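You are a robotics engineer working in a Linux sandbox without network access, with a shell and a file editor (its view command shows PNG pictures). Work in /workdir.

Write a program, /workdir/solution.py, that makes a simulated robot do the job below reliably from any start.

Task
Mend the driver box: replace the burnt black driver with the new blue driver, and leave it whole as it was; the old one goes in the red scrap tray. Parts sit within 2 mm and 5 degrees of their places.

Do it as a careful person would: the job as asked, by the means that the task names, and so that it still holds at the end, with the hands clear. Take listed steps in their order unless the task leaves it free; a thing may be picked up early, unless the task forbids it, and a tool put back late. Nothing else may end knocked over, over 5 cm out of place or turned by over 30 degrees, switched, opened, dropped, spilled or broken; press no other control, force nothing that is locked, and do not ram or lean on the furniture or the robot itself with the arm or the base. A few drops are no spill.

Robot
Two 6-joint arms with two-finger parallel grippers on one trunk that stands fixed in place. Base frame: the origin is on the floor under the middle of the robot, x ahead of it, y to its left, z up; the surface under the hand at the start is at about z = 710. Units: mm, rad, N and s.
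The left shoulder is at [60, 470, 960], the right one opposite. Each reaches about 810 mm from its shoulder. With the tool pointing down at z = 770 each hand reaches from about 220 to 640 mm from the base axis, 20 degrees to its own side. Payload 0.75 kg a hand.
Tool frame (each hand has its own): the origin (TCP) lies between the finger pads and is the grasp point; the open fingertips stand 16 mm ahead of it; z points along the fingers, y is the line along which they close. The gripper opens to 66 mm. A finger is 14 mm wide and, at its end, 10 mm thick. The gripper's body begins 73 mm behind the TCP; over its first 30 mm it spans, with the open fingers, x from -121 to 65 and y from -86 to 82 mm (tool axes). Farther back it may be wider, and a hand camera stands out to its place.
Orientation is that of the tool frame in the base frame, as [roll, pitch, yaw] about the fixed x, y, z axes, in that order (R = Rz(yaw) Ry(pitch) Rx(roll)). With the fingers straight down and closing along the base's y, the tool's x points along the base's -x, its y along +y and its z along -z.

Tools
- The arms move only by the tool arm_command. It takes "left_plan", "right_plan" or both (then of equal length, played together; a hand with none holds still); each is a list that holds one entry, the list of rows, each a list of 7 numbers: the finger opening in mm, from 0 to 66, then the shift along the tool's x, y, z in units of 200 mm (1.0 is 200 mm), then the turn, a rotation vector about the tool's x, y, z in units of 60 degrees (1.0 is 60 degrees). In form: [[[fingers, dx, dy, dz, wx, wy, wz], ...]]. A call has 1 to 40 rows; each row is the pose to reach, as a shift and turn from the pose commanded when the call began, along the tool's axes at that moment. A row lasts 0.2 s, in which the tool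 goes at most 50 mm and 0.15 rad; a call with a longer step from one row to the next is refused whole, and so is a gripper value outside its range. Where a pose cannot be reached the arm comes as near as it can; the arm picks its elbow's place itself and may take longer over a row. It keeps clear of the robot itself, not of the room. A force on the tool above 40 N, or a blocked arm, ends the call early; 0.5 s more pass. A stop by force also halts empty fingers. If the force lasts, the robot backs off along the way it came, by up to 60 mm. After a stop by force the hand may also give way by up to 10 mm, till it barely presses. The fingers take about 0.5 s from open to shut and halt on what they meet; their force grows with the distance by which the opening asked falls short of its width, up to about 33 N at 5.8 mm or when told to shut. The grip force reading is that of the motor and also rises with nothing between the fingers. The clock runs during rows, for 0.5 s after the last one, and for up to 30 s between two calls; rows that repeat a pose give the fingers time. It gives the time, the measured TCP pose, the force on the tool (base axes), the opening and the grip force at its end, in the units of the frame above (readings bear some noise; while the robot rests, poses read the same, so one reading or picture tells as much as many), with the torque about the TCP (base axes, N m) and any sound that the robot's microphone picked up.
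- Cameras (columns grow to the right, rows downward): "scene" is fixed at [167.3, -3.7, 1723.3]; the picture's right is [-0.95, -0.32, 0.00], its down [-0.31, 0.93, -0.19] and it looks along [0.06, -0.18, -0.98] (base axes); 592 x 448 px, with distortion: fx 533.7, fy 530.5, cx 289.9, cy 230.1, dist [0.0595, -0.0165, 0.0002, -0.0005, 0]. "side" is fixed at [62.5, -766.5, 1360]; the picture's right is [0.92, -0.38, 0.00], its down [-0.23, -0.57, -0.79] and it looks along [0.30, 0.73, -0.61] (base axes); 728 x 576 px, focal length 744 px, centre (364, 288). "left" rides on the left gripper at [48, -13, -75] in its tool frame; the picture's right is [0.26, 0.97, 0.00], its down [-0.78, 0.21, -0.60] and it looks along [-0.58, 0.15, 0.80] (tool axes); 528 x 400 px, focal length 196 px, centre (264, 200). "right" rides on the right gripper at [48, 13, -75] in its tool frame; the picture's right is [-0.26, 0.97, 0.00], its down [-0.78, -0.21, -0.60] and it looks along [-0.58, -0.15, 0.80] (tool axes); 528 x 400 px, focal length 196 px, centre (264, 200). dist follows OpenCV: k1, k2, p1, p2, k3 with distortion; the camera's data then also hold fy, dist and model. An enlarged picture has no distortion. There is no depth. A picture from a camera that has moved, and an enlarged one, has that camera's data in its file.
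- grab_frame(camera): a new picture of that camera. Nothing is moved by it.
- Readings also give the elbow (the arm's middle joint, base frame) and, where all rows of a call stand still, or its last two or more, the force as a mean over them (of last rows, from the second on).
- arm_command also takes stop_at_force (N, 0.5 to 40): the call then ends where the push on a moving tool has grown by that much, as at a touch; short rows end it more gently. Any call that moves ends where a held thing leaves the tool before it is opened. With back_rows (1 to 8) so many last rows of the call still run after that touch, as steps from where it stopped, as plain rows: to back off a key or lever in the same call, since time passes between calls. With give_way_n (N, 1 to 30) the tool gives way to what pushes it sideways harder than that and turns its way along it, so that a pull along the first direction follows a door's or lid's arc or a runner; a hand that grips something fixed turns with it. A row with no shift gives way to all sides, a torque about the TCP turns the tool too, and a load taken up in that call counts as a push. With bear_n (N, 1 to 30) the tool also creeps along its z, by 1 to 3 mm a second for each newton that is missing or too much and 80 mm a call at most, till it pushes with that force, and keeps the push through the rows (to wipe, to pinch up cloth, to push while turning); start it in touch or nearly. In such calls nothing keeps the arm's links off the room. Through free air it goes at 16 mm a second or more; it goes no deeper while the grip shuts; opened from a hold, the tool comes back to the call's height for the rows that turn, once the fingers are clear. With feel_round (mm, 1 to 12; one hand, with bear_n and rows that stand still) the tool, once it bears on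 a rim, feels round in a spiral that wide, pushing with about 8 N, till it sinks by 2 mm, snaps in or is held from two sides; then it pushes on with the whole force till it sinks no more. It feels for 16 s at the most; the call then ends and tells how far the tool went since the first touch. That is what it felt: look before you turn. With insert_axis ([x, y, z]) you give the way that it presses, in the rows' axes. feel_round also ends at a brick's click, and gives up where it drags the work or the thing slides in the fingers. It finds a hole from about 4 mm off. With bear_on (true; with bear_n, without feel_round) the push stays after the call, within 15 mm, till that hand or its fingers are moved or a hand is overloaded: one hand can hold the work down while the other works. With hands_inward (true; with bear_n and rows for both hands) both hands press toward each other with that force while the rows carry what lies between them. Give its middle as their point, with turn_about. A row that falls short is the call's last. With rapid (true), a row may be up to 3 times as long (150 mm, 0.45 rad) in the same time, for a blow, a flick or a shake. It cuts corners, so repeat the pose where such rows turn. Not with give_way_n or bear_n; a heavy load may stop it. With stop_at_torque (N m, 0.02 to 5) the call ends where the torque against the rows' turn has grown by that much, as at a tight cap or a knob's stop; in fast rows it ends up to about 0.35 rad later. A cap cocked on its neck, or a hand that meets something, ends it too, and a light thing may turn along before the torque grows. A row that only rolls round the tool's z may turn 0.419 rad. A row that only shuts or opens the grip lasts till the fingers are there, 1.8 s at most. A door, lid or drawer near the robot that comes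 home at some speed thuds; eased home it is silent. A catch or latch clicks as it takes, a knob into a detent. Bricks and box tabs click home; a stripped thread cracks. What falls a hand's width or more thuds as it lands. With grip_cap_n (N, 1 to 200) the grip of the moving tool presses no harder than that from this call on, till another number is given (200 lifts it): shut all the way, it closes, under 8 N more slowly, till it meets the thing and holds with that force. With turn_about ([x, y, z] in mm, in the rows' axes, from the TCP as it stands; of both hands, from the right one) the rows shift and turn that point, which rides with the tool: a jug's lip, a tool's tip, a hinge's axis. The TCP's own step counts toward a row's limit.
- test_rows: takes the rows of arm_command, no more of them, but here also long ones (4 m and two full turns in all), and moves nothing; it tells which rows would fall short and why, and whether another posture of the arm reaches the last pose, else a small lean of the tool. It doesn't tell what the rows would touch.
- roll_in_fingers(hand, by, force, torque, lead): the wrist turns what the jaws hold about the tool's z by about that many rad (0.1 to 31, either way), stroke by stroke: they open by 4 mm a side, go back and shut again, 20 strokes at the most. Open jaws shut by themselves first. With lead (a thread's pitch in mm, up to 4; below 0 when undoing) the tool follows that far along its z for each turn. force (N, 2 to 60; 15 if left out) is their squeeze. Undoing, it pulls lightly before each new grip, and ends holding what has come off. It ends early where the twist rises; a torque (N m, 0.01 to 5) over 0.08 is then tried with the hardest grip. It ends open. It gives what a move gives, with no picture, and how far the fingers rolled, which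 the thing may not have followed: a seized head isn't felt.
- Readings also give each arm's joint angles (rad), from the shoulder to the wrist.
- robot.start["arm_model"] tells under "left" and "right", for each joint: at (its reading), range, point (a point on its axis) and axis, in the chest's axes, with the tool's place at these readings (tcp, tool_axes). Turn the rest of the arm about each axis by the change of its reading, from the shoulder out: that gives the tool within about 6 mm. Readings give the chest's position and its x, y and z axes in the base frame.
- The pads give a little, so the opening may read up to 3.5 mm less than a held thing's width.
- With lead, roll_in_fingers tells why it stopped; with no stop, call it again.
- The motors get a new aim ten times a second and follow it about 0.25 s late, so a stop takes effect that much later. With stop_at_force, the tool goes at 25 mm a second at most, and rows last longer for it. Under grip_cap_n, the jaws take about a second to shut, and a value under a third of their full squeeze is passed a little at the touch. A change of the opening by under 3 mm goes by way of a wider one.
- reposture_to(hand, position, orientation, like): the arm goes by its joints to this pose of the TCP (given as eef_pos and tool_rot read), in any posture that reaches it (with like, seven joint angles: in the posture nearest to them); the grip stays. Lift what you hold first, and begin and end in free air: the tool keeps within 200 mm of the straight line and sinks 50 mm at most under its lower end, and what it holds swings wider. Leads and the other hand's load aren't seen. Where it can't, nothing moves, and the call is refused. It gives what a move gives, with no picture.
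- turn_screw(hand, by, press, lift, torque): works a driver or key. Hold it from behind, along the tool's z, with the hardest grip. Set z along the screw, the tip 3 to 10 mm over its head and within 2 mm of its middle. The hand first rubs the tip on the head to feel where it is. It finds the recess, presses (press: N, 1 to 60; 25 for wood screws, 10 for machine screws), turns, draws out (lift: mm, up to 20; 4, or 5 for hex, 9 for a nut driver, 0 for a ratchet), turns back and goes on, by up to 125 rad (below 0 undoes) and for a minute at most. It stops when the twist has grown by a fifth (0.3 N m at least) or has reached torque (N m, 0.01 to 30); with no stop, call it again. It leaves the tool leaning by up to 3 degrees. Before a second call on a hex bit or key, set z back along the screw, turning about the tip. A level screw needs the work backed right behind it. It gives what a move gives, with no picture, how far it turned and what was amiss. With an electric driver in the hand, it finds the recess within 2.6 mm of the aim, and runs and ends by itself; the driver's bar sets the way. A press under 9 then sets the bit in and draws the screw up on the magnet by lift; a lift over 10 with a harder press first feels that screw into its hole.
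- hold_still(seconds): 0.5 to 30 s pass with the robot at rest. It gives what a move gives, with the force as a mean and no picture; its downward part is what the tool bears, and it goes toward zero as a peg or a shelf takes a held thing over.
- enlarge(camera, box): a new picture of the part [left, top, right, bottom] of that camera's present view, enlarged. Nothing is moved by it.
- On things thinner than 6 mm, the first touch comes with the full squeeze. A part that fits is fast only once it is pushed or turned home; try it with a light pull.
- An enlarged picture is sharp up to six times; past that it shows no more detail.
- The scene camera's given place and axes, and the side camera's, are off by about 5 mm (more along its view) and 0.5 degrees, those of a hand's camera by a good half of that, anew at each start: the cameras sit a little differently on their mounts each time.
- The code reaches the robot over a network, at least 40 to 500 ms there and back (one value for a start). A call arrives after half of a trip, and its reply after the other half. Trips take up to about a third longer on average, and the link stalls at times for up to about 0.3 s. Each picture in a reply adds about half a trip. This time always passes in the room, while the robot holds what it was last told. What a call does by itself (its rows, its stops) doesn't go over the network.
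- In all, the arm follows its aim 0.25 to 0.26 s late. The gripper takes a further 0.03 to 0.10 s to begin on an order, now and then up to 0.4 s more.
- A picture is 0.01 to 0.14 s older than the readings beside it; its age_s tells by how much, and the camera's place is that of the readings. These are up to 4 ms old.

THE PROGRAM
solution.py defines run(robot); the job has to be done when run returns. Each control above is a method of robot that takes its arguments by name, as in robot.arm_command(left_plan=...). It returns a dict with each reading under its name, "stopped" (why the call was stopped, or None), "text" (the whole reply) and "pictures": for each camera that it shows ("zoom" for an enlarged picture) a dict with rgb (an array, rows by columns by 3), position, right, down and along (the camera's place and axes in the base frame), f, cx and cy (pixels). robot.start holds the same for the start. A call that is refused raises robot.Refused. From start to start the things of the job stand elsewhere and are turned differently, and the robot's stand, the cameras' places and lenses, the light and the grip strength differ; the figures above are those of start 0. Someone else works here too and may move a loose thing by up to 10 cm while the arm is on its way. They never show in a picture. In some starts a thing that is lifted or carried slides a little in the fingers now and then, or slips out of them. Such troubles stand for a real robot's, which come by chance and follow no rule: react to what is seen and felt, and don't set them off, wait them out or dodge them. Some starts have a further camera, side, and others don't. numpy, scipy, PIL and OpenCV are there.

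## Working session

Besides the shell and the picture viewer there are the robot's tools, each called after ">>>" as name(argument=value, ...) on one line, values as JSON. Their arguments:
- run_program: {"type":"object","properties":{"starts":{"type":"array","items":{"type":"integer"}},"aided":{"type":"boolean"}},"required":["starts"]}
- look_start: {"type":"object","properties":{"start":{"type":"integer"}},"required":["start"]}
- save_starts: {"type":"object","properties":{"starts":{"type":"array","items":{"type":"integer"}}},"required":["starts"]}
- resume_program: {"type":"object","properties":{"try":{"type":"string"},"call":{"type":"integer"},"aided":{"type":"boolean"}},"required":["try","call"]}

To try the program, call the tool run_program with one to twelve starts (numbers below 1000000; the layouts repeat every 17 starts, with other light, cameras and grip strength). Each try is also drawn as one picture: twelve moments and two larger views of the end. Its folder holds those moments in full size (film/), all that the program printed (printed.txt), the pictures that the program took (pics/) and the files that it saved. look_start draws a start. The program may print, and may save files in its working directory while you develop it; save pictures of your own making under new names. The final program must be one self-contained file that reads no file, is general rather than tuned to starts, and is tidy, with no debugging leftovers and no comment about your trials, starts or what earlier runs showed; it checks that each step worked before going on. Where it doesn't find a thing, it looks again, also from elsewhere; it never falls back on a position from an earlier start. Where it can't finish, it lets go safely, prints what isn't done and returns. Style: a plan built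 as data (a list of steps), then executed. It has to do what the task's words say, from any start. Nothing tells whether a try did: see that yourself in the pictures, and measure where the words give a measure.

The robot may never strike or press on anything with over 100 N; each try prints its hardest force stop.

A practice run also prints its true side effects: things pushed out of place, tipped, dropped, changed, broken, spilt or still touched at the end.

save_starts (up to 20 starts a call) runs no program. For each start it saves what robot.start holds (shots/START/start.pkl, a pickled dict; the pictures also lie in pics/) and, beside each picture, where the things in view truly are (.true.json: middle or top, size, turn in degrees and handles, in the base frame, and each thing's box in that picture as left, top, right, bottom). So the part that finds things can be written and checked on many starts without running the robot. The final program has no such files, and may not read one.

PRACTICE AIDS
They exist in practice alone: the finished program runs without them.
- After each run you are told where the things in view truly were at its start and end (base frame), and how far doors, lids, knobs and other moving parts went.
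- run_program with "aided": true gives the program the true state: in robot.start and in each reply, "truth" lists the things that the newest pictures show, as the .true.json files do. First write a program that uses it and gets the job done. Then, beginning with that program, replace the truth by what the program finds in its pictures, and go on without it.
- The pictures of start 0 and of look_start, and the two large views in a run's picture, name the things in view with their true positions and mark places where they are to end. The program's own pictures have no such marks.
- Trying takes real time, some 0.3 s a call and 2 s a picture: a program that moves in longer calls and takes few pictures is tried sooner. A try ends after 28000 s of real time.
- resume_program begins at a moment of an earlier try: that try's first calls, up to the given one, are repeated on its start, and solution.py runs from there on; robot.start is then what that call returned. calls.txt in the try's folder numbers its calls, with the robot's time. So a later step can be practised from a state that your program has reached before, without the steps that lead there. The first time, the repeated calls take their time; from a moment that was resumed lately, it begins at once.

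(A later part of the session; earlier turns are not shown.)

```bash
cd /workdir && cat src/f_bench.py src/g_planner.py
```

```text
# ---------------------------------------------------------------- what is known of the bench

Grasp = namedtuple("Grasp", "pose width opening cost firm")
HALF_TURN = flat_pose(0, 0, 0, np.pi)


def grasp_pose(pad, heading, tilt):
    """The fingers' pose that has the place 5 mm behind their tips at the point pad."""
    return pose(pad, pointing_down(heading, tilt)) @ pose((0, 0, -11))


def squared(hold):
    """A part's pose in the fingers once their pads have turned it to lie flat against them."""
    normal = hold[:3, :3] @ np.round(hold[1, :3])
    return nudged(hold, np.r_[0, 0, 0, np.cross(normal, (0, 1, 0))], about=11 * UP)


def driver_grasps():
    """By the heat sink from above, at a pinch also askew, or by the board's edges from all round. Those squarely
    across the fins are firm enough to plug."""
    grasps = []
    for quarter, degrees in product(range(4), range(-180, 180, 5)):
        heading, tilt, lengthwise = quarter * np.pi / 2, np.radians(degrees), quarter % 2
        if abs(degrees) <= 60:
            T = grasp_pose((SINK_MIDDLE, 0, 14.5 + 5 * np.cos(tilt) + 5 * abs(np.sin(tilt))), heading, tilt)
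            width, opening = (13.8, 28.0) if lengthwise else (12.9, 24.0)
            firm = not lengthwise and abs(degrees) <= 35
            grasps.append(Grasp(T, width, opening, (degrees / 35) ** 2 + 0.3 * lengthwise, firm))
            grasps += [Grasp(flat_pose(0, 0, 0, askew) @ T, width + 1, 28.0, grasps[-1].cost + 4, False)
                       for askew in (-0.3, 0.3) if degrees % 10 == 0]
        if abs(degrees) >= 50 and degrees % 10 == 0:
            T = grasp_pose((0, 0, 9.5 + 1.5 * np.cos(tilt)), heading, tilt)
            grasps.append(Grasp(T, 18.0 + 6 * lengthwise, 36.0, 1.8, False))
    return grasps


def hood_grasps():
    """Across the hood, from any of its four long sides. Those in the middle of its top are firm enough to plug."""
    grasps = []
    for side, heading, along, degrees in product(range(4), (np.pi / 2, -np.pi / 2), (0, -60, 60), range(-60, 61, 5)):
        width, height = (35.0, 48.0) if side % 2 else (48.0, 35.0)
        for depth, play in (7.0 if side % 2 else 12.0, 18.0), (7.0, 8.0):
            T = inverse(HOOD_ROLLS[3 * side]) @ grasp_pose((0, along, height - depth), heading, np.radians(degrees))
            firm = not side and not along and abs(degrees) <= 25 and depth > 10
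            clear = room_left([T], hand_points(width + play), [(pose(HOOD.middle), HOOD.corners[-1] - HOOD.middle)])
            if (firm or degrees % 15 == 0) and clear[0] >= 0:
                grasps.append(Grasp(T, width, width + play, (degrees / 35) ** 2 + abs(along) / 40 + 15 / play, firm))
    return grasps


class Part:
    """A thing that gets carried. It is plugged into the box, lies loose at a pose, is held, or is lost.

    rests: the ways in which it can lie, stops: those in which it may be left to change the grip (upright first),
    leans: poses from which it falls upright. hover and touch: the heights over its home at which it clears all
    and at which it meets its seat, leeway: how far off it may be then.
    """

    def __init__(self, name, shape, colours, grasps, rests, stops, leans, hover, touch, leeway):
        self.name, self.shape, self.colours, self.grasps = name, shape, colours, grasps
        self.rests, self.stops, self.leans = rests, stops, leans
        self.hover, self.touch, self.leeway = hover, touch, leeway
        self.home = None
        self.plugged = self.doubted = self.confirmed = False
        self.pose = self.last_pose = None
        self.hand = self.grasp = self.hold = None

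    @property
    def missing(self):
        return not self.plugged and not self.hand and (self.pose is None or self.doubted)


def solid(T, x0, x1, y0, y1, z0, z1):
    low, high = np.array([x0, y0, z0], float), np.array([x1, y1, z1], float)
    return T @ pose((low + high) / 2), (high - low) / 2


def over(shape, T, point):
    return bool(np.all(np.abs(apply(inverse(T), point)[:2]) < shape.corners[-1, :2]))


class Bench:
    def __init__(self):
        self.box = self.scrap_tray = self.spares_tray = self.leaflet = None
        self.slots = ("unknown",) * 4
        self.table = np.zeros((0, 2))
        driver = driver_grasps(), DRIVER_RESTS, DRIVER_STOPS, DRIVER_LEANS, 40.0, 6.4, (1.3, 0.8, 0.05, 0.05, 0.05)
        hood = hood_grasps(), HOOD_RESTS, HOOD_STOPS, [], 45.0, 8.2, (1.3, 1.3, 0.025, 0.04, 0.015)
        self.hood = Part("hood", HOOD, (BUSY,), *hood)
        self.burnt = Part("burnt driver", BURNT_DRIVER, (DARK, YELLOW), *driver)
        self.spare = Part("new driver", NEW_DRIVER, (BLUE, RED, YELLOW), *driver)
        self.parts = (self.hood, self.burnt, self.spare)
        self.hood.home, self.hood.plugged = np.eye(4), True

    def turn_box_round(self):
        """Take in that the box stands the other way round than was thought."""
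        self.box, self.hood.home = self.box @ HALF_TURN, HALF_TURN @ self.hood.home

    def pose_of(self, part):
        if part.hand:
            return part.hand.pose @ part.hold
        return self.box @ part.home if part.plugged and self.box is not None else part.pose

    def trays(self):
        trays = (SCRAP_TRAY, self.scrap_tray), (SPARES_TRAY, self.spares_tray)
        return [(shape, T) for shape, T in trays if T is not None]

    def support(self, point):
        """The height of the surface under a point."""
        if over(CLOSED_BOX, self.box, point):
            return BOARD_Z
        return TABLE_Z + TRAY_FLOOR * any(over(shape, T, point) for shape, T in self.trays())

    def settled(self, part, T):
        """The pose in which a part rests on what is under it that is nearest to a given one."""
        rest = max(part.rests, key=lambda rest: rest[2, :3] @ T[2, :3])
        return on_level(T @ inverse(rest), self.support(apply(T, part.shape.middle))) @ rest

    def known_parts(self, without):
        return [(p, self.pose_of(p)) for p in self.parts if p is not without and self.pose_of(p) is not None]

    def held(self):
        return [(part.shape, self.pose_of(part)) for part in self.parts if part.hand]

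    def bodies(self, without=None):
        """Shapes with their poses, for telling what hides what in a picture. The box comes first."""
        bodies = [(box_shape(self.slots), self.box)] + [(p.shape, T) for p, T in self.known_parts(without)]
        bodies += self.trays() + [(PLATFORM, np.eye(4)), (LEAFLET, self.leaflet)]
        return [(shape, T) for shape, T in bodies if T is not None]

    def solids(self, without=None):
        """Blocks (pose, half sizes) that a hand has to keep clear of. The table comes first."""
        solids = [solid(np.eye(4), -500, 1500, -999, 999, 0, TABLE_Z), solid(np.eye(4), -500, 185, -999, 999, 0, 835)]
        if self.box is None:
            return solids
        solids += [solid(self.box, -56, 56, -101, 101, -42, 0), solid(self.box, -21, 44, -81, 81, 0, 11.5)]
        for y in (y for y, driver in zip(SLOTS, self.slots) if driver):
            solids += [solid(self.box, -12, 12, y - 9, y + 9, 0, 15), solid(self.box, -7, 9, y - 7.5, y + 7.5, 0, 28)]
        for part, T in self.known_parts(without):
            if not part.hand:
                solids.append((T @ pose(part.shape.middle), np.ptp(part.shape.corners, axis=0) / 2 + 2))
        for shape, T in self.trays():
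            solids += [solid(T, *np.add(block[:6], (-3, 3, -3, 3, -9, 0.5))) for block in shape.blocks]
        if self.leaflet is not None:
            solids.append(solid(self.leaflet @ pose(rotation=turn((0, LEAFLET_LEAN, 0))), -10, 200, -222, 222, 0, 310))
        return solids


# ---------------------------------------------------------------- choosing hands, grasps and ways

Carry = namedtuple("Carry", "hand grasp place final")
HOVER = 30.0
REGRASP_COST = 4.0
TIGHTEST = -0.25
UTMOST_STRAIN = 1.12


@lru_cache
def hand_points(opening, shut=None):
    """Points all over the hand, and on its pads when they have shut to a width (x, y, z, the room each needs,
    the further room it likes to have)."""
    points = []
    for back, side in product((0, 4, 9, 15, 22, 30, 40, 50, 60), (-1, 1)):
        xs = np.linspace(-5 - 0.4 * back, 5 + 0.19 * back + max(0.0, 0.4 * (back - 35)), 3)
        ys = {opening / 2 + 1.7 + 0.46 * back} | {gap / 2 + 0.1 * back for gap in (opening, shut or opening)}
        points += [(x, side * y, 16 - back) for x in xs for y in ys]
    points += product((-38, 26), np.linspace(-84, 84, 7), (-72, -95))
    points += [(x, y, z) for x, z in ((42, -80), (56, -74), (63, -85)) for y in (-20, 0, 20)]
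    points += [(x, y, z) for x, z in ((-70, -105), (-110, -90), (-121, -106), (-78, -135)) for y in (-22, 0, 22)]
    points += product((-35, 35), (-40, 40), (-135, -180, -225))
    points = np.array(points, np.float32)
    back = np.minimum(16 - points[:, 2:], 110)
    return np.hstack([points, 0.5 + 0.06 * back, 2.5 + 0.15 * back])


def part_points(part, T=np.eye(4), room=3.0):
    """The same for the outline of a part at a pose."""
    spans = [np.linspace(a, b, int((b - a) / 25) + 2) for a, b in zip(part.shape.corners[0], part.shape.corners[-1])]
    points = apply(T, list(product(*spans)))
    return np.hstack([points, np.full((len(points), 2), (room, 12.0))])


def room_left(poses, points, solids):
    """For each pose: 1 if the points have all the room they like, 0 if what they need, TIGHTEST if next to none."""
    poses, points = np.asarray(poses, np.float32), np.asarray(points, np.float32)
    extent = np.linalg.norm(points[:, :3], axis=1).max() + 25
    least = np.ones(len(poses), np.float32)
    for T, half in solids:
        local = inverse(T).astype(np.float32) @ poses
        near = np.flatnonzero(((np.abs(local[:, :3, 3]) - half).max(1) < extent) & (least >= TIGHTEST))
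        for batch in np.array_split(near, len(near) // 2000 + 1):
            gaps = np.abs(local[batch, :3, :3] @ points[:, :3].T + local[batch, :3, 3:]) - np.float32(half)[:, None]
            least[batch] = np.minimum(least[batch], ((gaps.max(1) - points[:, 3]) / points[:, 4]).min(1, initial=1))
    return least


def own_platform(hand):
    """The robot keeps a hand off its platform by that hand's readings."""
    return solid(pose(hand.bias[:3]), -500, 185, -999, 999, 0, 835)


def efforts(hand, poses, points, solids):
    """How hard each pose of the fingers is to take up from above; infinite if it can't be."""
    cost = np.full(len(poses), np.inf)
    able = np.flatnonzero(poses[:, 2, 2] < -0.45)
    if len(able):
        reads = hand.as_read(poses[able])
        strain = np.maximum(hand.chain.strain(reads), hand.chain.strain(raised(reads, HOVER)))
        able, strain = able[strain <= UTMOST_STRAIN], strain[strain <= UTMOST_STRAIN]
        room = room_left(poses[able], points, solids + [own_platform(hand)])
        cramp = np.where(room < TIGHTEST, np.inf, 2 * (1 - room) ** 2 + 30 * np.maximum(-room, 0))
        cost[able] = 2 * strain ** 2 + (strain > 1) * (100 * strain - 92) + cramp + 1 + poses[able, 2, 2]
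    return cost + 2.5 * sum(apart(poses, T) < 25 for T in hand.misgivings)


def pressing_efforts(hand, place, grasps):
    """An arm that is nearly stretched gives way too much to press a part home well."""
    spans = hand.chain.span(hand.as_read(place @ np.array([grasp.pose for grasp in grasps])))
    return 0.4 * np.maximum(np.linalg.norm(spans, axis=-1) + 40 - hand.chain.upper_arm - hand.chain.forearm, 0)


def grasp_efforts(hand, places, grasps, solids):
    """The efforts of holding a part at each place (rows) with each grasp (columns)."""
    costs = np.empty((len(places), len(grasps)))
    for gaps in {(grasp.opening, grasp.width) for grasp in grasps}:
        columns = [k for k, grasp in enumerate(grasps) if (grasp.opening, grasp.width) == gaps]
        poses = np.array(places)[:, None] @ np.array([grasps[k].pose for k in columns])
        each = efforts(hand, poses.reshape(-1, 4, 4), hand_points(*gaps), solids)
        costs[:, columns] = each.reshape(len(places), -1)
    return costs


def free_places(bench, part, rests, most):
    """Poses for a part on free spots of the table near the box."""
    spots = bench.table[np.argsort(np.linalg.norm(bench.table - bench.box[:2, 3], axis=1))]
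    poses = np.array([[flat_pose(x, y, TABLE_Z, yaw) for yaw in np.radians(range(0, 360, 30))] for x, y in spots])
    if not len(poses):
        return []
    room = room_left(poses.reshape(-1, 4, 4), part_points(part, room=15.0), bench.solids(part)[1:])
    free = room.reshape(len(spots), -1) >= 0
    if part is bench.hood:
        for end in -55, 55:
            ends = (poses @ (0, end, 0, 1))[..., None, :2]
            free &= np.linalg.norm(ends - spots, axis=-1).min(-1) < 25
    free[np.cumsum(free.any(1)) > most] = False
    return [T @ rest for T in poses[free] for rest in rests]


def pinches(T):
    """Grasps for a driver at a pose in a cramped or far place: by what is uppermost of it, from any side."""
    points, grasps = apply(T, DRIVER_OUTLINE.points), []
    top = apply(T, NEW_DRIVER.points)[:, 2].max()
    for depth, heading in product((6.0, 10.0), np.radians(range(-180, 180, 10))):
        axes = turn((0, 0, heading))
        upper = points[points[:, 2] > top - depth - 2] @ axes
        middle = axes @ (upper.min(0) + upper.max(0)) / 2
        width = 2 * np.ceil(np.ptp(upper[:, 1]) / 2)
        askew = np.arccos(min(1.0, np.abs(axes[:, 1] @ T[:3, :3]).max()))
        for tilt in np.radians(range(-55, 56, 5)):
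            pad = *middle[:2], top - depth + 5 * np.cos(tilt) + 5 * abs(np.sin(tilt))
            cost = 10 + 4 * askew + 2 * tilt ** 2 - 0.3 * depth
            grasps.append(Grasp(inverse(T) @ grasp_pose(pad, heading, tilt), width, width + 6, cost, False))
    return grasps


def plan_carry(bench, hands, part, goals, goal_costs=0.0, plug=False):
    """The first carry of the cheapest way to bring a part to one of the goals, with stops to change the grip.
    A part that sits deep in the fingers may be let go when their tips touch, a little over its place."""
    solids, start = bench.solids(part), bench.pose_of(part)
    grasps = list(part.grasps)
    if part.hand:
        present = part.grasp._replace(pose=inverse(part.hold))
        grasps += [present._replace(pose=present.pose @ pose((0, 0, -7)), firm=False), present]
    elif part is not bench.hood and not part.plugged:
        further = pinches(start)
        costs = np.min([grasp_efforts(hand, [start], further, solids)[0] for hand in hands], 0)
        grasps += likeliest(((-cost - g.cost, g) for cost, g in zip(costs, further) if np.isfinite(cost)), 30)
    own, weak = np.array([g.cost for g in grasps]), np.where([g.firm for g in grasps], 0, np.inf)

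    def table(places):
        return np.array([grasp_efforts(hand, places, grasps, solids) for hand in hands])

    if part.hand:
        take = np.full((len(hands), len(grasps)), np.inf)
        take[hands.index(part.hand), -2:] = REGRASP_COST, 0
    else:
        hovers = raised(start, 45) @ np.array([grasp.pose for grasp in grasps])
        already_there = [apart(hovers, hand.pose) < 30 for hand in hands]
        take = table([start])[:, 0] + own - already_there + (weak if part.plugged else 0)
    finish = table(goals) + np.reshape(goal_costs, (-1, 1))
    if plug:
        finish += weak + own + [[pressing_efforts(hand, goal, grasps) for goal in goals] for hand in hands]
    places, onward = list(goals), finish
    if (take + finish.min(1)).min() > REGRASP_COST + 1 and np.isfinite(take).any():
        rests, leans = (part.stops[:1], []) if start[2, 2] > 0.7 else (part.stops, part.leans)
        rests = rests + [rest for rest in part.rests[len(part.stops):] if rest[2, :3] @ start[2, :3] > 0.95]
        stops = free_places(bench, part, rests + leans, 24)
        if stops:
            at_stops = table(stops) + np.array([[length((T - bench.box)[:2, 3]) / 400] for T in stops])
            kind = np.arange(len(stops)) % len(rests + leans)
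            leaning = kind >= len(rests)
            places += stops
            for _ in range(3):
                from_stop = (at_stops + own + onward.min(1)[:, None]).min((0, 2))
                from_stop = from_stop[np.arange(len(stops)) - kind * leaning] + 0.3 * leaning
                onward = np.concatenate([finish, at_stops + from_stop[:, None] + REGRASP_COST], 1)
    turning = np.array([length(turn_vector(inverse(start) @ place)) for place in places])
    total = take[:, None] + onward + 0.25 * turning[:, None]
    if not np.isfinite(total.min()):
        part.doubted = True
        raise Trouble(f"no hand can carry the {part.name} from where it is")
    h, p, g = np.unravel_index(total.argmin(), total.shape)
    return Carry(hands[h], grasps[g], places[p], p < len(goals))


def plan_lookout(bench, hands, point, distance, facing=None):
    """A hand and a pose from which its camera has a point in the free part of its picture."""
    angles = list(product(np.radians(range(-180, 180, 15)), np.radians(range(-20, 50, 10))))
    costs, choices = [], []
    for hand in hands:
        eye = apply(inverse(hand.fingers), hand.camera.eye)
        seen = eye + distance * (0.9 * hand.camera.axes[2] - 0.42 * hand.camera.axes[1])
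        poses = np.array([pose(point, pointing_down(*pair)) @ pose(-seen) for pair in angles])
        askew = 0 if facing is None else 3 * (1 - np.cos(np.array(angles)[:, 0] - facing))
        turning = 0.1 * np.abs(hand.chain.joints(hand.as_read(poses)) - hand.joints).max(1)
        leaning = 3 * (1 + poses[:, 2, 2])
        costs += list(efforts(hand, poses, hand_points(OPEN), bench.solids()) + askew + turning + leaning)
        choices += [(hand, T) for T in poses]
    if not np.isfinite(min(costs)):
        raise Trouble("no hand can get a view of the place")
    return choices[int(np.argmin(costs))]


def loaded_points(opening, load):
    points = hand_points(round(opening))
    return np.vstack([points, part_points(load, load.hold)]) if load else points


def plan_sidestep(bench, load, above):
    """A pose beside a given one, from which a hand's camera sees past its load what is below that one."""
    hand = load.hand
    poses = np.array([above @ pose((0, hand.camera.eye[1] + aside, 0)) for aside in (-75, 75, -45, 45, 0)])
    costs = efforts(hand, poses, loaded_points(hand.width, load), bench.solids(load)) + (0, 0, 3, 3, 9)
    return poses[costs.argmin()] if np.isfinite(costs.min()) else above


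def plan_way(bench, hand, goal, load=None, opening=None):
    """Poses that lead the fingers up from where they are, over all things and down to a goal."""
    points = loaded_points(max(hand.width, opening or 0), load)
    solids, ends, ways = bench.solids(load) + [own_platform(hand)], (hand.pose, goal), []
    for level, pull_in in product((BOARD_Z + 55, BOARD_Z + 110, BOARD_Z + 190), (0, 70, 150)):
        tops = [raised(T, max(0.0, level - apply(T, points[:, :3])[:, 2].min())) for T in ends]
        knots = [hand.chain.joints(hand.as_read(T)) for T in tops]
        if pull_in:
            inward = [hand.chain.shoulder[:2] - T[:2, 3] for T in tops]
            near = [shifted(T, (*(pull_in * way / length(way)), 0)) for T, way in zip(tops, inward)]
            knots[1:1] = [hand.chain.joints(hand.as_read(T)) for T in near]
        way = [ends[0], tops[0]]
        for a, b in zip(knots, knots[1:]):
            count = int(np.ceil(np.abs((b - a) * (4.5, 4.5, 3.5, 2, 2, 1.1)).max() / 0.26)) + 1
            way += [hand.as_seen(hand.chain.forward(q)[0]) for q in np.linspace(a, b, count + 1)[1:-1]]
        way += [tops[1], goal]
        dense = np.array([T for A, B in zip(way, way[1:]) for T in between(A, B, 12.0, 0.1)])
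        room = room_left(dense[np.minimum(*(apart(dense, T) for T in ends)) > 20], points, solids).min(initial=1)
        ways.append((min(room, 0.4), -len(ways), way[1:]))
        if room >= 0.4:
            break
    room, _, way = max(ways, key=lambda entry: entry[:2])
    if room < TIGHTEST - 0.05:
        raise Trouble(f"the {hand.side} hand has no free way")
    return way
```

```bash
cd /workdir && cat src/h_looking.py
```

```text
# ---------------------------------------------------------------- finding the things

ALL_ROUND = np.radians(np.arange(-180, 180, 6))
WHOLE_BENCH = (460, 0), (290, 430)
LOOSE, LEVEL = (12, 12, 12, 0.06, 0.06, 0.06), (12, 12, 2, 0.01, 0.01, 0.08)
FAIR, SURE = 1.08, 1.25


class FixedCamera:
    def __init__(self, robot, name):
        self.robot, self.name = robot, name
        self.view = View(robot.start["pictures"][name])
        self.correction = np.eye(4)

    def look(self, points=None):
        if points is None:
            view = View(self.robot.grab_frame(camera=self.name)["pictures"][self.name])
            view.earlier = self.view.rgb
        else:
            view = View(enlarged(self.robot, self.name, self.view.carried(self.correction), points))
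        return view.carried(self.correction)

    def sighted(self, bench):
        """This camera, set right by the open box, on which a loose driver has to be told from the others."""
        camera = copy(self)
        if not bench.hood.plugged:
            fit = find_box(bench, self.look(apply(bench.box, 1.3 * CLOSED_BOX.corners)), bench.box[:2, 3], (24, 24))
            if fit is not None:
                camera.correction = pose((bench.box - fit.pose)[:3, 3])
        return camera


def around(point, radius):
    return point + radius * np.vstack([np.eye(3), -np.eye(3)])


def level_by(hand, seen, true):
    """Set a hand's height and lean right by a thing whose own are known. Gives the thing's pose."""
    change = true @ inverse(seen)
    slide = (hand.pose - change @ hand.pose)[:3, 3] * (1, 1, 0)
    hand.correct(shifted(change, slide))
    return shifted(true, slide)


def merit(fit):
    """The edge points that agree with the picture, less those that don't."""
    return fit.count * (2 - 1 / max(fit.share, 0.1))


def fit_slotted(shape, T, views, reaches, leeway, others=(), pivot=None):
    """fit_shape for the hood, whose slots are easily taken for their neighbours: it is also tried by its outline
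    alone, and then slid along slot by slot."""

    def fit(start, rounds, fitted=shape):
        return fit_shape(fitted, start, views, rounds, leeway, others, T, pivot)

    def slid(slots):
        """The best fit slid along the hood: its worth, less the more the farther it leaves the first pose."""
        there = fit_shape(shape, best.pose @ pose((0, 10 * slots, 0)), views, (1.5,), [1e-5] * 6, others)
        return merit(there) - 1.5 * ((inverse(T) @ there.pose)[1, 3] / leeway[1]) ** 2 - abs(slots), slots, there

    best = max(fit(T, reaches), fit(fit(T, reaches[:-1], OUTLINES[shape]).pose, reaches[-2:]), key=merit)
    for _ in range(3):
        _, slots, there = max(map(slid, range(-3, 4)), key=lambda entry: entry[0])
        if not slots or merit(there) < 50:
            break
        best = fit(there.pose, reaches[-3:])
    return best


def fit_box(bench, view, T, reaches, leeway, pivot=None):
    closed = bench.hood.plugged
    others = bench.bodies(bench.hood if closed else None)[1:]
    fitting, shape = (fit_slotted, CLOSED_BOX) if closed else (fit_shape, box_shape(bench.slots))
    return fitting(shape, T, [view], reaches, leeway, others, pivot=pivot)


def find_box(bench, view, middle, reach, pivot=None):
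    """Search a region for the box; None if it isn't there. Once its inside has been seen, it is taken to have
    turned little. A hand's view comes with the pivot about which that hand may lean otherwise than it reads."""
    either_way = "unknown" in bench.slots
    yaws = ALL_ROUND if either_way else yaw_of(bench.box) + ALL_ROUND[np.abs(ALL_ROUND) < 1.2]
    roughs = [T for _, T in find_pattern(BOX_PATTERN, view, BOARD_Z, middle, reach, yaws, bench.held(), 3, 6.0)]
    roughs += [] if bench.box is None else [bench.box]
    roughs += [T @ HALF_TURN for T in roughs if either_way]
    leeway, last = (LEVEL, ()) if pivot is None else (LOOSE, (1,))
    best = max((fit_box(bench, view, T, (16, 12, 8, 5, 3, 2) + last, leeway, pivot) for T in roughs), key=merit)
    if best.share < 0.52 or best.count < 30:
        return None
    if bench.box is not None and best.pose[:3, 0] @ bench.box[:3, 0] < 0:
        bench.turn_box_round()
    return best


def see_box(bench, hand, view, reaches=(8, 5, 3, 2, 1, 0.6)):
    """Find the box from a hand, and set right whichever of the two is off. Gives the view as corrected.

    A hand that holds the hood sees too little of the box to search for it, least of all of its ends.
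    """
    fingers, blinkered = hand.pose, bench.hood.hand is hand
    close = 5, reaches[0] / 4, 2, 0.012, 0.012, 0.03
    leeway, steps = (close, (-0.5, 0, 0.5)) if blinkered else (LOOSE, (-3, -1.5, 0, 1.5, 3))
    fit = fit_box(bench, view, bench.box, reaches, leeway, fingers[:3, 3])
    if fit.share < 0.7:
        starts = [shifted(bench.box, reaches[0] * np.array(step)) for step in product(steps, steps, [0])]
        fit = max((fit_box(bench, view, T, reaches, leeway, fingers[:3, 3]) for T in starts), key=merit)
    if blinkered:
        fit = fit if fit.share > 0.4 and fit.count > 15 else None
    elif fit.share < 0.7 or fit.count < 60:
        fit = find_box(bench, hand.look(), bench.box[:2, 3], (140, 140), fingers[:3, 3])
    if fit is None:
        raise Trouble("the box is not where it was")
    change = bench.box @ inverse(fit.pose)
    off = twist_between(fingers, change @ fingers)
    shift, yaw = (15, 0.07) if hand.bias.any() else (45, 0.18)
    if length(off[:2]) < shift and abs(off[5]) < yaw:
        hand.correct(change)
    else:
        bench.box = level_by(hand, fit.pose, on_level(fit.pose, BOARD_Z))
    return view.carried(hand.pose @ inverse(fingers))


def find_flat(bench, wanted, views, middle, reach, yaws=ALL_ROUND[:30]):
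    """Where on the table a pattern is, by the view that shows it best; None if it is nowhere in the region."""
    found = [find_pattern(wanted, view, TABLE_Z, middle, reach, yaws, bench.bodies())[0] for view in views]
    score, T = max(found, key=lambda entry: entry[0])
    return T if score > 0.35 else None


def bare_table(bench, view):
    """Spots near the box at which the view shows the plain table, which is what most of its surroundings show."""
    steps = np.arange(-350, 351, 35.0)
    spots = np.array([bench.box[:2, 3] + step for step in product(steps, steps)])
    spots = spots[spots[:, 0] > 215]
    angles = np.radians(range(0, 360, 45))
    ring_points = np.vstack([(0, 0), 30 * np.stack([np.cos(angles), np.sin(angles)], 1)])
    pixels = view.project(np.dstack([spots[:, None] + ring_points, np.full((len(spots), 9), TABLE_Z)]))[0]
    colours = np.log(view.sample(pixels, 1.0) + 10)
    shown = view.inside(pixels).all(1)
    near = shown & (np.linalg.norm(spots - bench.box[:2, 3], axis=1) < 230)
    bright = colours[near].reshape(-1, 3)
    excess = colours - np.median(bright[bright.mean(1) > np.median(bright.mean(1))], axis=0)
    light = excess.mean(-1)
    alike = (light > -0.5) & (np.abs(excess - light[..., None]).max(-1) < 0.075)
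    return spots[shown & alike.all(1)]


def driver_spots(bench, part, view):
    """Points at which a view may show a loose driver, on the table or on the box, with how sure each is."""
    return [(sure, point) for z in (TABLE_Z, BOARD_Z)
            for sure, point in small_spots(view, part.colours, z + 14, bench.bodies(part))
            if abs(bench.support(point) - z) < 10]


def fit_driver(bench, part, view, point, guesses, leeway, slides=(None,)):
    """The best of a driver's fits from the likeliest guesses, with its quality: up to 1 for its colours and
    up to 1 for its edges."""
    others = bench.bodies(part)
    likeness = Likeness(view, point, 22, part.colours, others)
    rated = [likeness.rate(part.shape, T, slide) for T in guesses for slide in slides]
    fits = [fit_shape(part.shape, T, [view], (3, 2, 1.2, 0.8, 0.5), leeway, others)
            for T in likeliest(rated, 4 + len(guesses) // 100)]
    return max(((likeness.rate(part.shape, fit.pose)[0] + fit.share * fit.count / (fit.count + 8), fit.pose)
                for fit in fits), key=lambda entry: entry[0])


def fit_driver_at(bench, part, view, point):
    """The same at a point of a close view, for a driver that lies flat or else leans on something."""
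    z = bench.support(point)
    flat = [flat_pose(*point[:2], z, yaw) @ rest for yaw in np.radians(range(0, 360, 15)) for rest in part.rests]
    quality, T = fit_driver(bench, part, view, point, flat, (6, 6, 2, 0.015, 0.015, 0.2), [UP])
    if quality >= FAIR:
        return quality, T
    raised_point = view.on_plane(view.project(point)[0], (z + 17) * UP, UP)
    leaning = [pose(raised_point, R) @ pose(-part.shape.middle) for R in Rotation.random(900, 0).as_matrix()]
    quality, T = fit_driver(bench, part, view, point, leaning, (6, 6, 5, 0.2, 0.2, 0.2), [UP])
    return quality - 0.1, T


def driver_fits(bench, part, camera, near, reach):
    """Fits of a driver where it was last seen, then at each likely spot within reach of there. Which way round
    it is shows only once it stands upright."""

    def nearest_spots(view, point, within, count):
        return likeliest(((sure - length(spot - point) / reach, spot) for sure, spot in driver_spots(bench, part, view)
                          if length((spot - point)[:2]) < within), count)

    if part.pose is not None:
        view = camera.look(around(near, 42))
        guesses = [part.pose, part.pose @ HALF_TURN] if part.pose[2, 2] > 0.7 else [part.pose]
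        yield fit_driver(bench, part, view, near, guesses, (6, 6, 5, 0.04, 0.04, 0.12), (None, UP, near - view.eye))
    for point in nearest_spots(camera.look(), near, reach, 6):
        view = camera.look(around(point, 42))
        for spot in nearest_spots(view, point, 20, 1):
            yield fit_driver_at(bench, part, view, spot)


def find_driver(bench, part, camera, near, reach):
    """The pose of a loose driver by the first sure fit, else by the best fair one; None if there is neither."""
    plugged = [apply(bench.box, (0, y, 0)) for y, driver in zip(SLOTS, bench.slots) if driver]
    best, found = FAIR, None
    for quality, T in driver_fits(bench, part, camera, near, reach):
        if quality > best and all(length((apply(T, part.shape.middle) - point)[:2]) > 13 for point in plugged):
            best, found = quality, T
            if quality > SURE:
                break
    return found


def hood_at(bench, view, rough, rolls, reach):
    """Fits of the hood, in whichever of some ways it has rolled, to what a view shows within reach of a level pose."""
    steps = np.arange(-reach, reach + 1, 2)
    others, shifts = bench.bodies(bench.hood), np.array(list(product(steps, steps, [0])))

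    def best_shift(T):
        contrast = edge_contrast(HOOD, T, view, shifts, 2.0, others)
        return contrast.max(), shifted(T, shifts[contrast.argmax()])

    rated = [max((best_shift(rough @ flat_pose(0, 0, 0, yaw) @ roll) for yaw in np.linspace(-0.16, 0.16, 9)),
                 key=lambda entry: entry[0]) for roll in rolls]
    return [fit_slotted(HOOD, T, [view], (8, 5, 3, 2, 1), (12, 12, 12, 0.15, 0.15, 0.1), others)
            for T in likeliest(rated, 5)]


def find_hood(bench, hood, camera, near, reach):
    """The pose of the loose hood; of its two likenesses the one nearer to the last."""
    view, others, last = camera.look(), bench.bodies(hood), hood.last_pose

    def close_view(point):
        return view if isinstance(camera, Hand) else camera.look(around(point, 135))

    best = fit_slotted(HOOD, last, [close_view(near)], (12, 8, 5, 3, 2, 1), LOOSE, others)
    if best.share < 0.7 or best.count < 50:
        outlines = find_pattern(HOOD_PATTERN, view, TABLE_Z, near[:2], (reach, reach), ALL_ROUND[:30], others, 4)
        below = flat_pose(*near[:2], bench.support(near), np.arctan2(-last[0, 1], last[1, 1]))
        guesses = [(below, [inverse(below) @ last], 50)] + [(T, HOOD_ROLLS, 18) for score, T in outlines if score > 0.2]
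        guesses += [(T, HOOD_ROLLS, 24) for T in (below, bench.box) if length(near[:2] - T[:2, 3]) < reach]
        for rough, rolls, within in guesses:
            fits = hood_at(bench, close_view(rough[:3, 3] + 40 * UP), rough, rolls, within)
            best = max([best] + [fit for fit in fits if fit.share > 0.68 and fit.count > 80], key=merit)
            if best.share > 0.8 and merit(best) > 150:
                break
    if best.share < (0.6 if hood.pose is not None else 0.68) or best.count < 40:
        return None
    return best.pose if np.diag(best.pose.T @ last)[:2] @ (0.3, 1) > 0 else best.pose @ HALF_TURN


def find_loose(bench, part, camera, reach):
    """Look for a loose part within reach of where it last was, and note its pose. Tells whether it is there."""
    near = apply(part.last_pose, part.shape.middle)
    seen = (find_hood if part is bench.hood else find_driver)(bench, part, camera, near, reach)
    if seen is None:
        return False
    if not isinstance(camera, Hand):
        sunk = max(bench.support(corner) - corner[2] for corner in apply(seen, part.shape.corners))
        sight = camera.view.eye - seen[:3, 3]
        seen = shifted(seen, np.clip(sunk, 0, 30) * sight / sight[2])
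    resting_pose = bench.settled(part, seen)
    height = 10 if over(CLOSED_BOX, bench.box, seen[:3, 3]) else 22
    if resting_pose[2, :3] @ seen[2, :3] > np.cos(0.11) and abs(resting_pose[2, 3] - seen[2, 3]) < height:
        seen = level_by(camera, seen, resting_pose) if isinstance(camera, Hand) else resting_pose
    part.pose = part.last_pose = seen
    part.doubted = False
    return True


def see_hold(bench, part, view):
    """Measure how a part sits in the fingers, between which it may have slid and swung. Tells whether it could."""
    fingers = part.hand.pose
    T, others = fingers @ part.hold, bench.bodies(part)
    if part is bench.hood:
        leeway = (3, 3, 4, 0.05, 0.05, 0.03)
        fits = [fit_slotted(HOOD, T, [view], (4, 2, 1, 0.6), leeway, others)]
        if fits[0].share < 0.75:
            fits += [fit_slotted(HOOD, fingers @ pose((0, 0, sunk), turn((0, swung, 0))) @ part.hold, [view],
                                 (8, 5, 3, 2, 1, 0.6), leeway, others) for sunk in (0, 6) for swung in (-0.15, 0, 0.15)]
        best = max(fits, key=merit)
        seen = best.pose if best.share > 0.55 and best.count > 60 else None
    else:
        point, leeway = apply(T, part.shape.middle), (2, 2, 2, 0.05, 0.05, 0.05)
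        quality, seen = fit_driver(bench, part, view, point, [T], leeway)
        if quality < FAIR:
            slips = product((-4, -2, 0, 2, 4), (-3, 0, 3, 6, 9), np.radians(range(-36, 37, 9)))
            guesses = [fingers @ pose((x, 0, z + 11), turn((0, swung, 0))) @ pose((0, 0, -11)) @ hold
                       for x, z, swung in slips for hold in (part.hold, inverse(part.grasp.pose))]
            quality, seen = fit_driver(bench, part, view, point, guesses, leeway)
        seen = seen if quality >= FAIR else None
    if seen is not None:
        part.hold = inverse(fingers) @ seen
    return seen is not None


def see_slots(bench, hand):
    """Tell which way round the open box stands, by its yellow marks, and which driver is the burnt one."""
    view = see_box(bench, hand, hand.look())
    full = box_shape(("good",) * 4)
    likeness = Likeness(view, bench.box[:3, 3], 80, (YELLOW,))
    if likeness.rate(full, bench.box @ HALF_TURN)[0] > likeness.rate(full, bench.box)[0]:
        bench.turn_box_round()
        view = see_box(bench, hand, view)
    seats = [pose((0, y, SEAT_Z)) for y in SLOTS]
    blue = [Likeness(view, apply(T, NEW_DRIVER.middle), 16, (BLUE,)).rate(NEW_DRIVER, T)[0]
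            for T in bench.box @ np.array(seats)]
    least, *others = np.argsort(blue)
    if blue[least] > 0.4 * blue[others[0]] or blue[others[0]] < 0.2:
        raise Trouble("it is not clear which driver is the burnt one")
    bench.slots = tuple(None if k == least else "good" for k in range(4))
    bench.burnt.home = bench.spare.home = seats[least]
    bench.burnt.plugged = True
```

```bash
cd /workdir && cat src/i_job.py; cat brief.sh
```

```text
# ---------------------------------------------------------------- handling


def moved(A, B):
    twist = twist_between(A, B)
    return length(twist[:3]) > 12 or length(twist[3:]) > 0.15


class Job:
    def __init__(self, robot):
        self.hands = [Hand(robot, side) for side in ("left", "right")]
        self.cameras = [FixedCamera(robot, name) for name in ("scene", "side") if name in robot.start["pictures"]]
        self.bench = Bench()

    # ------------------------------------------------------------ going about

    def load(self, hand):
        """The part that a hand holds. One that has left the fingers is noted as lost."""
        for part in self.bench.parts:
            if part.hand is hand:
                if not hand.empty:
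                    return part
                part.last_pose, part.hand = hand.pose @ part.hold, None
                raise Trouble(f"the {part.name} slipped out of the fingers")

    def go(self, hand, goal, opening=None):
        hand.move(*plan_way(self.bench, hand, goal, self.load(hand), opening), opening=opening)
        self.load(hand)

    def park(self, hand):
        side = 1 if hand.side == "left" else -1
        place = pose((300, 340 * side, PARKING_Z), pointing_down(-side * np.radians(50), np.radians(25)))
        if length((hand.pose - place)[:3, 3]) > 45:
            self.go(hand, place)

    def travel(self, hand, goal, opening=None):
        """Take a hand to a pose, with the other one out of the way."""
        self.park(self.hands[hand is self.hands[0]])
        self.go(hand, goal, opening)

    def look_from_above(self, point, distance, facing=None):
        free = [hand for hand in self.hands if not self.load(hand)]
        hand, lookout = plan_lookout(self.bench, free, point, distance, facing)
        self.travel(hand, lookout, OPEN)
        return hand

    # ------------------------------------------------------------ looking

    def survey(self):
        """Find the box, sight each free hand on it, and find the trays, the leaflet and the bare table."""
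        bench = self.bench
        for hand in self.hands:
            self.park(hand)
        for camera in self.cameras + self.hands:
            views = [camera.look()]
            fit = find_box(bench, views[0], *WHOLE_BENCH)
            if fit is not None:
                break
        else:
            raise Trouble("the box is nowhere to be seen")
        bench.box = on_level(fit.pose, BOARD_Z)
        bench.table = bare_table(bench, views[0])
        for hand in self.hands:
            if not self.load(hand):
                self.travel(hand, plan_lookout(bench, [hand], bench.box[:3, 3], 280, 0.0)[1], OPEN)
                if len(hand.finger_views) < 3:
                    hand.find_fingers()
                views.append(see_box(bench, hand, hand.look()))
        bench.scrap_tray = bench.spares_tray = bench.leaflet = None
        bench.scrap_tray = find_flat(bench, SCRAP_PATTERN, views, *WHOLE_BENCH)
        bench.spares_tray = find_flat(bench, SPARES_PATTERN, views, *WHOLE_BENCH)
        bench.leaflet = find_flat(bench, LEAFLET_PATTERN, views, *WHOLE_BENCH, np.radians(range(-45, 46, 3)))

    def search(self, part):
        """Find a part whose place isn't known: with the fixed cameras, then with the hands from place to place."""
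        bench = self.bench
        if part.last_pose is None:
            part.last_pose = bench.box
        for hand in self.hands:
            self.park(hand)
        before = part.last_pose
        if any(find_loose(bench, part, camera.sighted(bench), 450) for camera in self.cameras):
            part.confirmed = not moved(before, part.pose)
            return
        for x, y, facing in ((0, 0, None), (60, 0, np.pi / 2), (60, 0, -np.pi / 2), (0, 180, None), (0, -180, None)):
            point = np.array([*(part.last_pose[:2, 3] + (x, y)), TABLE_Z])
            if find_loose(bench, part, self.look_from_above(point, 260, facing), 450):
                return
        raise Trouble(f"the {part.name} is nowhere to be seen")

    def observe(self, hand, part):
        """Renew a part's pose from a hand that is near it. From some sides a part hardly shows; it is then taken
        to be where the fixed cameras have seen it again."""
        bench = self.bench
        if part.plugged or part is not bench.hood and over(CLOSED_BOX, bench.box, part.pose[:3, 3]):
            see_box(bench, hand, hand.look())
        if not part.plugged and not find_loose(bench, part, hand, 140) and not part.confirmed:
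            part.doubted = True
            raise Trouble(f"the {part.name} is not where it was")

    def close_view(self, part, hand):
        """A view of a part near its home, with enough of the box to tell where that is."""
        if part is self.bench.hood:
            return hand.look()
        nearby = apply(self.bench.box @ part.home, list(product((-25, 45), (-45, 45), (0, 20))))
        return hand.look(np.vstack([nearby, apply(self.bench.pose_of(part), part.shape.corners)]))

    def offset(self, part):
        """Measure how far a held part is from its home, along and about the box's axes."""
        bench, hand = self.bench, part.hand
        self.load(hand)
        view = self.close_view(part, hand)
        if not see_hold(bench, part, view):
            raise Trouble(f"the {part.name} sits badly in the fingers")
        see_box(bench, hand, view, (5, 3, 2, 1, 0.6))
        return twist_between(part.home, inverse(bench.box) @ bench.pose_of(part))

    # ------------------------------------------------------------ taking and leaving

    def reach_for(self, part, hand, grasp):
        """Bring the open fingers round a part. Tells whether it lay where it was thought to."""
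        expected = self.bench.pose_of(part)
        top = apply(expected, part.shape.corners)[:, 2].max()
        for distance in max(60.0, top + 40 - (expected @ grasp.pose)[2, 3]), 24.0:
            goal = backed(self.bench.pose_of(part) @ grasp.pose, distance)
            if distance > 24:
                self.travel(hand, goal, grasp.opening)
            else:
                hand.move(goal, pace=12)
            self.observe(hand, part)
            if moved(expected, self.bench.pose_of(part)):
                return False
        hand.descend(self.bench.pose_of(part) @ grasp.pose)
        return True

    def take(self, part, hand, grasp):
        hand.ease()
        hand.grip(SHUT)
        if not (grasp.width - 4 if grasp.firm else 8) < hand.width < grasp.width + 2:
            width = hand.width
            self.withdraw(hand, grasp.opening)
            raise Trouble(f"the fingers shut to {width:.0f} mm, which is not on the {part.name}")
        resting_at = self.bench.pose_of(part)
        part.hand, part.grasp, part.hold = hand, grasp, squared(inverse(grasp.pose))
        part.plugged, part.pose = False, None
        if over(CLOSED_BOX, self.bench.box, resting_at[:3, 3]):
            self.unplug(part)
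        hand.move(raised(resting_at @ grasp.pose, 40), pace=10, touching=True)
        self.load(hand)

    def unplug(self, part):
        """Pull harder bit by bit, so that the hand doesn't fly up when the part lets go."""
        hand, gripped = part.hand, part.hand.pose
        hand.heard = ""
        for pull in 4, 7, 10, 13, 17, 22:
            hand.push(gripped, pull)
            self.load(hand)
            if "pop" in hand.heard or hand.pose[2, 3] > gripped[2, 3] + 6:
                return
        part.hand, part.plugged = None, True
        hand.ease()
        self.withdraw(hand, part.grasp.opening)
        raise Trouble(f"the {part.name} does not come off")

    def withdraw(self, hand, opening):
        hand.grip(opening)
        hand.move(raised(hand.pose, 45), pace=10, touching=True)

    def let_go(self, part):
        hand = part.hand
        part.pose = part.last_pose = self.bench.pose_of(part)
        part.hand, part.doubted = None, False
        self.withdraw(hand, part.grasp.opening)

    def set_down(self, part, place):
        """Lower a held part till the surface bears it, and let go."""
        hand = part.hand
        goal = place @ inverse(part.hold)
        hand.move(raised(goal, 12), pace=10)
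        for depth in (4, 9, 14, 19):
            hand.move(raised(goal, -depth), pace=4, touching=True)
            self.load(hand)
            if hand.pose[2, 3] > goal[2, 3] - depth + 2.5:
                break
        hand.ease()
        self.let_go(part)
        part.pose = part.last_pose = self.bench.settled(part, part.pose)

    def plug_in(self, part):
        """Lower a held part onto its home till it touches squarely, then push till it clicks. The catch is weak,
        so the hand keeps leaning on the part a little till the fingers are open."""
        bench, hand = self.bench, part.hand

        def over_home(x, y, z):
            return bench.box @ pose((x, y, z)) @ part.home @ inverse(part.hold)

        lead, may_have_slid, pushes = np.zeros(2), True, 0
        for _ in range(8):
            hand.move(over_home(*lead, part.touch + 9), pace=8)
            if may_have_slid:
                self.offset(part)
            hand.heard = ""
            hand.move(over_home(*lead, part.touch - 2), pace=4, touching=True)
            miss = self.offset(part)
            may_have_slid = square = np.all(np.abs(miss[[0, 1, 3, 4, 5]]) < part.leeway)
            if square:
                for force in 8, 13, 18:
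                    if not attempt(hand.push, over_home(*miss[:2], 0), -force) or hand.latched:
                        break
                hand.push(hand.pose, -0.5)
                if hand.latched:
                    return self.let_go(part)
                pushes += 1
                if pushes == 2:
                    break
            lead -= 0.7 * np.clip(miss[:2], -3, 3)
        raise Trouble(f"the {part.name} does not go in")

    def check_seated(self, part, hand):
        bench, part.plugged = self.bench, True
        view = see_box(bench, hand, self.close_view(part, hand))
        fitting = fit_slotted if part is bench.hood else fit_shape
        home = bench.box @ part.home
        fit = fitting(part.shape, home, [view], (3, 2, 1, 0.6), [2] * 3 + [0.04] * 3, bench.bodies(part))
        off = twist_between(home, fit.pose)
        if not hand.latched or fit.share < 0.5 or length(off[:3]) > 2 or length(off[3:]) > np.radians(5):
            part.plugged = False
            raise Trouble(f"the {part.name} is not fast in its place")

    def pick_up(self, part, hand, grasp):
        try:
            if self.reach_for(part, hand, grasp):
                self.take(part, hand, grasp)
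        except Trouble:
            part.doubted = True
            raise
        finally:
            part.confirmed = False
        self.check_hold(part)

    def check_hold(self, part):
        """The burnt driver is as dark as the fingers, and need not land precisely."""
        if part.hand and part is not self.bench.burnt:
            see_hold(self.bench, part, part.hand.look(apply(self.bench.pose_of(part), part.shape.corners * 1.5)))

    def put_away(self, part, place, may_leave=None):
        hand = part.hand
        self.travel(hand, raised(place @ inverse(part.hold), part.hover))
        if not may_leave or may_leave(hand):
            self.check_hold(part)
            self.set_down(part, place)
            self.observe(hand, part)

    def put_home(self, part):
        """The hood hides the box from the hand that holds it, so that hand first looks from beside it."""
        bench, hand = self.bench, part.hand

        def above():
            return raised(bench.box @ part.home @ inverse(part.hold), part.hover)

        if part is bench.hood:
            self.travel(hand, plan_sidestep(bench, part, above()))
            see_box(bench, hand, hand.look(), (16, 12, 8, 5, 3, 2, 1, 0.6))
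        self.travel(hand, above())
        expected = bench.box
        self.offset(part)
        if not moved(expected, bench.box):
            self.plug_in(part)
            self.check_seated(part, hand)

    def bring(self, part, goals, arrived, plug=False, may_leave=None):
        """Carry a part to one of the places that goals() gives with their costs, changing the grip if need be,
        till arrived() says that it is there."""
        bench = self.bench
        for _ in range(16):
            if part.missing:
                self.search(part)
            if not part.hand and arrived():
                return
            hand, grasp, place, final = plan_carry(bench, self.hands, part, *goals(), plug)
            held, target = part.hand, (place if part.hand else bench.pose_of(part)) @ grasp.pose
            try:
                if not held:
                    self.pick_up(part, hand, grasp)
                elif final and plug:
                    self.put_home(part)
                else:
                    self.put_away(part, place, final and may_leave)
            except Trouble:
                if not (held and hand.empty):
                    hand.misgivings.append(target)
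                raise
        raise Trouble(f"the {part.name} does not get to its place")

    def plug(self, part):
        self.bring(part, lambda: ([self.bench.box @ part.home], 0.0), lambda: part.plugged, plug=True)

    # ------------------------------------------------------------ the steps

    def look_round(self):
        for hand in self.hands:
            if not hand.finger_views:
                hand.find_fingers()
                self.park(hand)
                hand.find_fingers()
        for camera in self.cameras:
            camera.view = camera.look()
        self.survey()
        self.search(self.bench.spare)

    def take_hood_off(self):
        bench, hood = self.bench, self.bench.hood

        def goals():
            places = free_places(bench, hood, hood.stops[:1], 60)
            if not places:
                raise Trouble("the table has no room for the hood")
            xy = np.array(places)[:, :2, 3]
            to_spare, to_box = (np.linalg.norm(xy - T[:2, 3], axis=1) for T in (bench.spare.last_pose, bench.box))
            return places, np.maximum(0, 190 - to_spare) / 40 + to_box / 300 + np.maximum(0, 170 - abs(xy[:, 1])) / 100

        def stands_aside():
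            T = bench.pose_of(hood)
            return T[2, 2] > 0.98 and room_left([T], part_points(hood, room=6.0), bench.solids(hood)[1:])[0] >= 0

        self.bring(hood, goals, stands_aside)

    def find_burnt_driver(self):
        see_slots(self.bench, self.look_from_above(self.bench.box[:3, 3], 200, yaw_of(self.bench.box)))

    def scrap_burnt_driver(self):
        bench, burnt = self.bench, self.bench.burnt

        def tray():
            if bench.scrap_tray is None:
                raise Trouble("the scrap tray is nowhere to be seen")
            return bench.scrap_tray

        def goals():
            spots = list(product(((0, 0), (-12, 0), (12, 0), (0, -15), (0, 15)), range(0, 360, 30), burnt.rests))
            return ([tray() @ flat_pose(*xy, TRAY_FLOOR, np.radians(yaw)) @ rest for xy, yaw, rest in spots],
                    [length(xy) / 20 + 2 * (1 - rest[2, 2]) for xy, _, rest in spots])

        def lies_in_tray():
            middle = apply(inverse(tray()) @ bench.pose_of(burnt), BURNT_DRIVER.middle)
            return bool(np.all(middle < (42, 47, 30)) and np.all(middle[:2] > (-42, -47)))

        def tray_is_below(hand):
            expected, bench.scrap_tray = tray(), None
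            bench.scrap_tray = find_flat(bench, SCRAP_PATTERN, [hand.look()], expected[:2, 3], (140, 140))
            return length((tray() - expected)[:3, 3]) < 12

        self.bring(burnt, goals, lies_in_tray, may_leave=tray_is_below)

    def fit_new_driver(self):
        self.plug(self.bench.spare)

    def put_hood_back(self):
        self.plug(self.bench.hood)

    def clear_hands(self):
        for hand in self.hands:
            self.park(hand)

    # ------------------------------------------------------------ when something has gone wrong

    def free_hands(self):
        """Note what the hands have lost, and lift them away from the things."""
        for hand in self.hands:
            attempt(self.load, hand)
            if hand.pose[2, 3] < BOARD_Z + 70:
                opening = hand.opening if self.load(hand) else min(OPEN, max(hand.opening, hand.width + 8))
                hand.ease()
                hand.grip(opening)
                hand.move(raised(hand.pose, 35), pace=10, touching=True)

    def find_lost_parts(self):
        for part in self.bench.parts:
            if part.last_pose is not None and part.missing:
                self.search(part)

    def recover(self):
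        for remedy in self.free_hands, self.find_lost_parts, self.survey:
            attempt(remedy)

    def lay_down(self, part):
        places = free_places(self.bench, part, part.rests, 24)
        self.put_away(part, plan_carry(self.bench, self.hands, part, places).place)

    def give_up(self):
        attempt(self.free_hands)
        for part in self.bench.parts:
            for _ in range(2):
                if part.hand:
                    attempt(self.lay_down, part)
        attempt(self.clear_hands)


def attempt(action, *arguments):
    """Do something, and tell whether it worked."""
    try:
        action(*arguments)
    except Trouble as trouble:
        print(f"trouble: {trouble}")
        return False
    return True


PLAN = [("find the box, the trays and the new driver", Job.look_round),
        ("take the hood off and set it down", Job.take_hood_off),
        ("find the burnt driver", Job.find_burnt_driver),
        ("put the burnt driver in the scrap tray", Job.scrap_burnt_driver),
        ("plug the new driver in", Job.fit_new_driver),
        ("put the hood back", Job.put_hood_back),
        ("move the hands clear", Job.clear_hands)]
ATTEMPTS = 7


def run(robot):
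    job = Job(robot)
    for number, (words, step) in enumerate(PLAN):
        for failures in range(ATTEMPTS):
            if failures:
                job.recover()
            if attempt(step, job):
                print(f"done: {words}")
                break
        else:
            job.give_up()
            print("not done: " + "; ".join(words for words, _ in PLAN[number:]))
            return
#!/bin/bash
# brief.sh run [from to]: decisions and troubles only
awk -v a=${2:-0} -v b=${3:-9999} '{n=$1+0; if($1 ~ /^[0-9]+$/) last=n; if(last>=a && last<=b) print}' $(ls runs/$1/trace.txt runs/$1/printed.txt 2>/dev/null | sort -r | head -1) | grep "carry\|loose\|trouble\|done\|INJECT\|heard\|calls\|lost\|left the\|drag${4:+\|$4}" | sed 's/^ *//' | cut -c1-150
```

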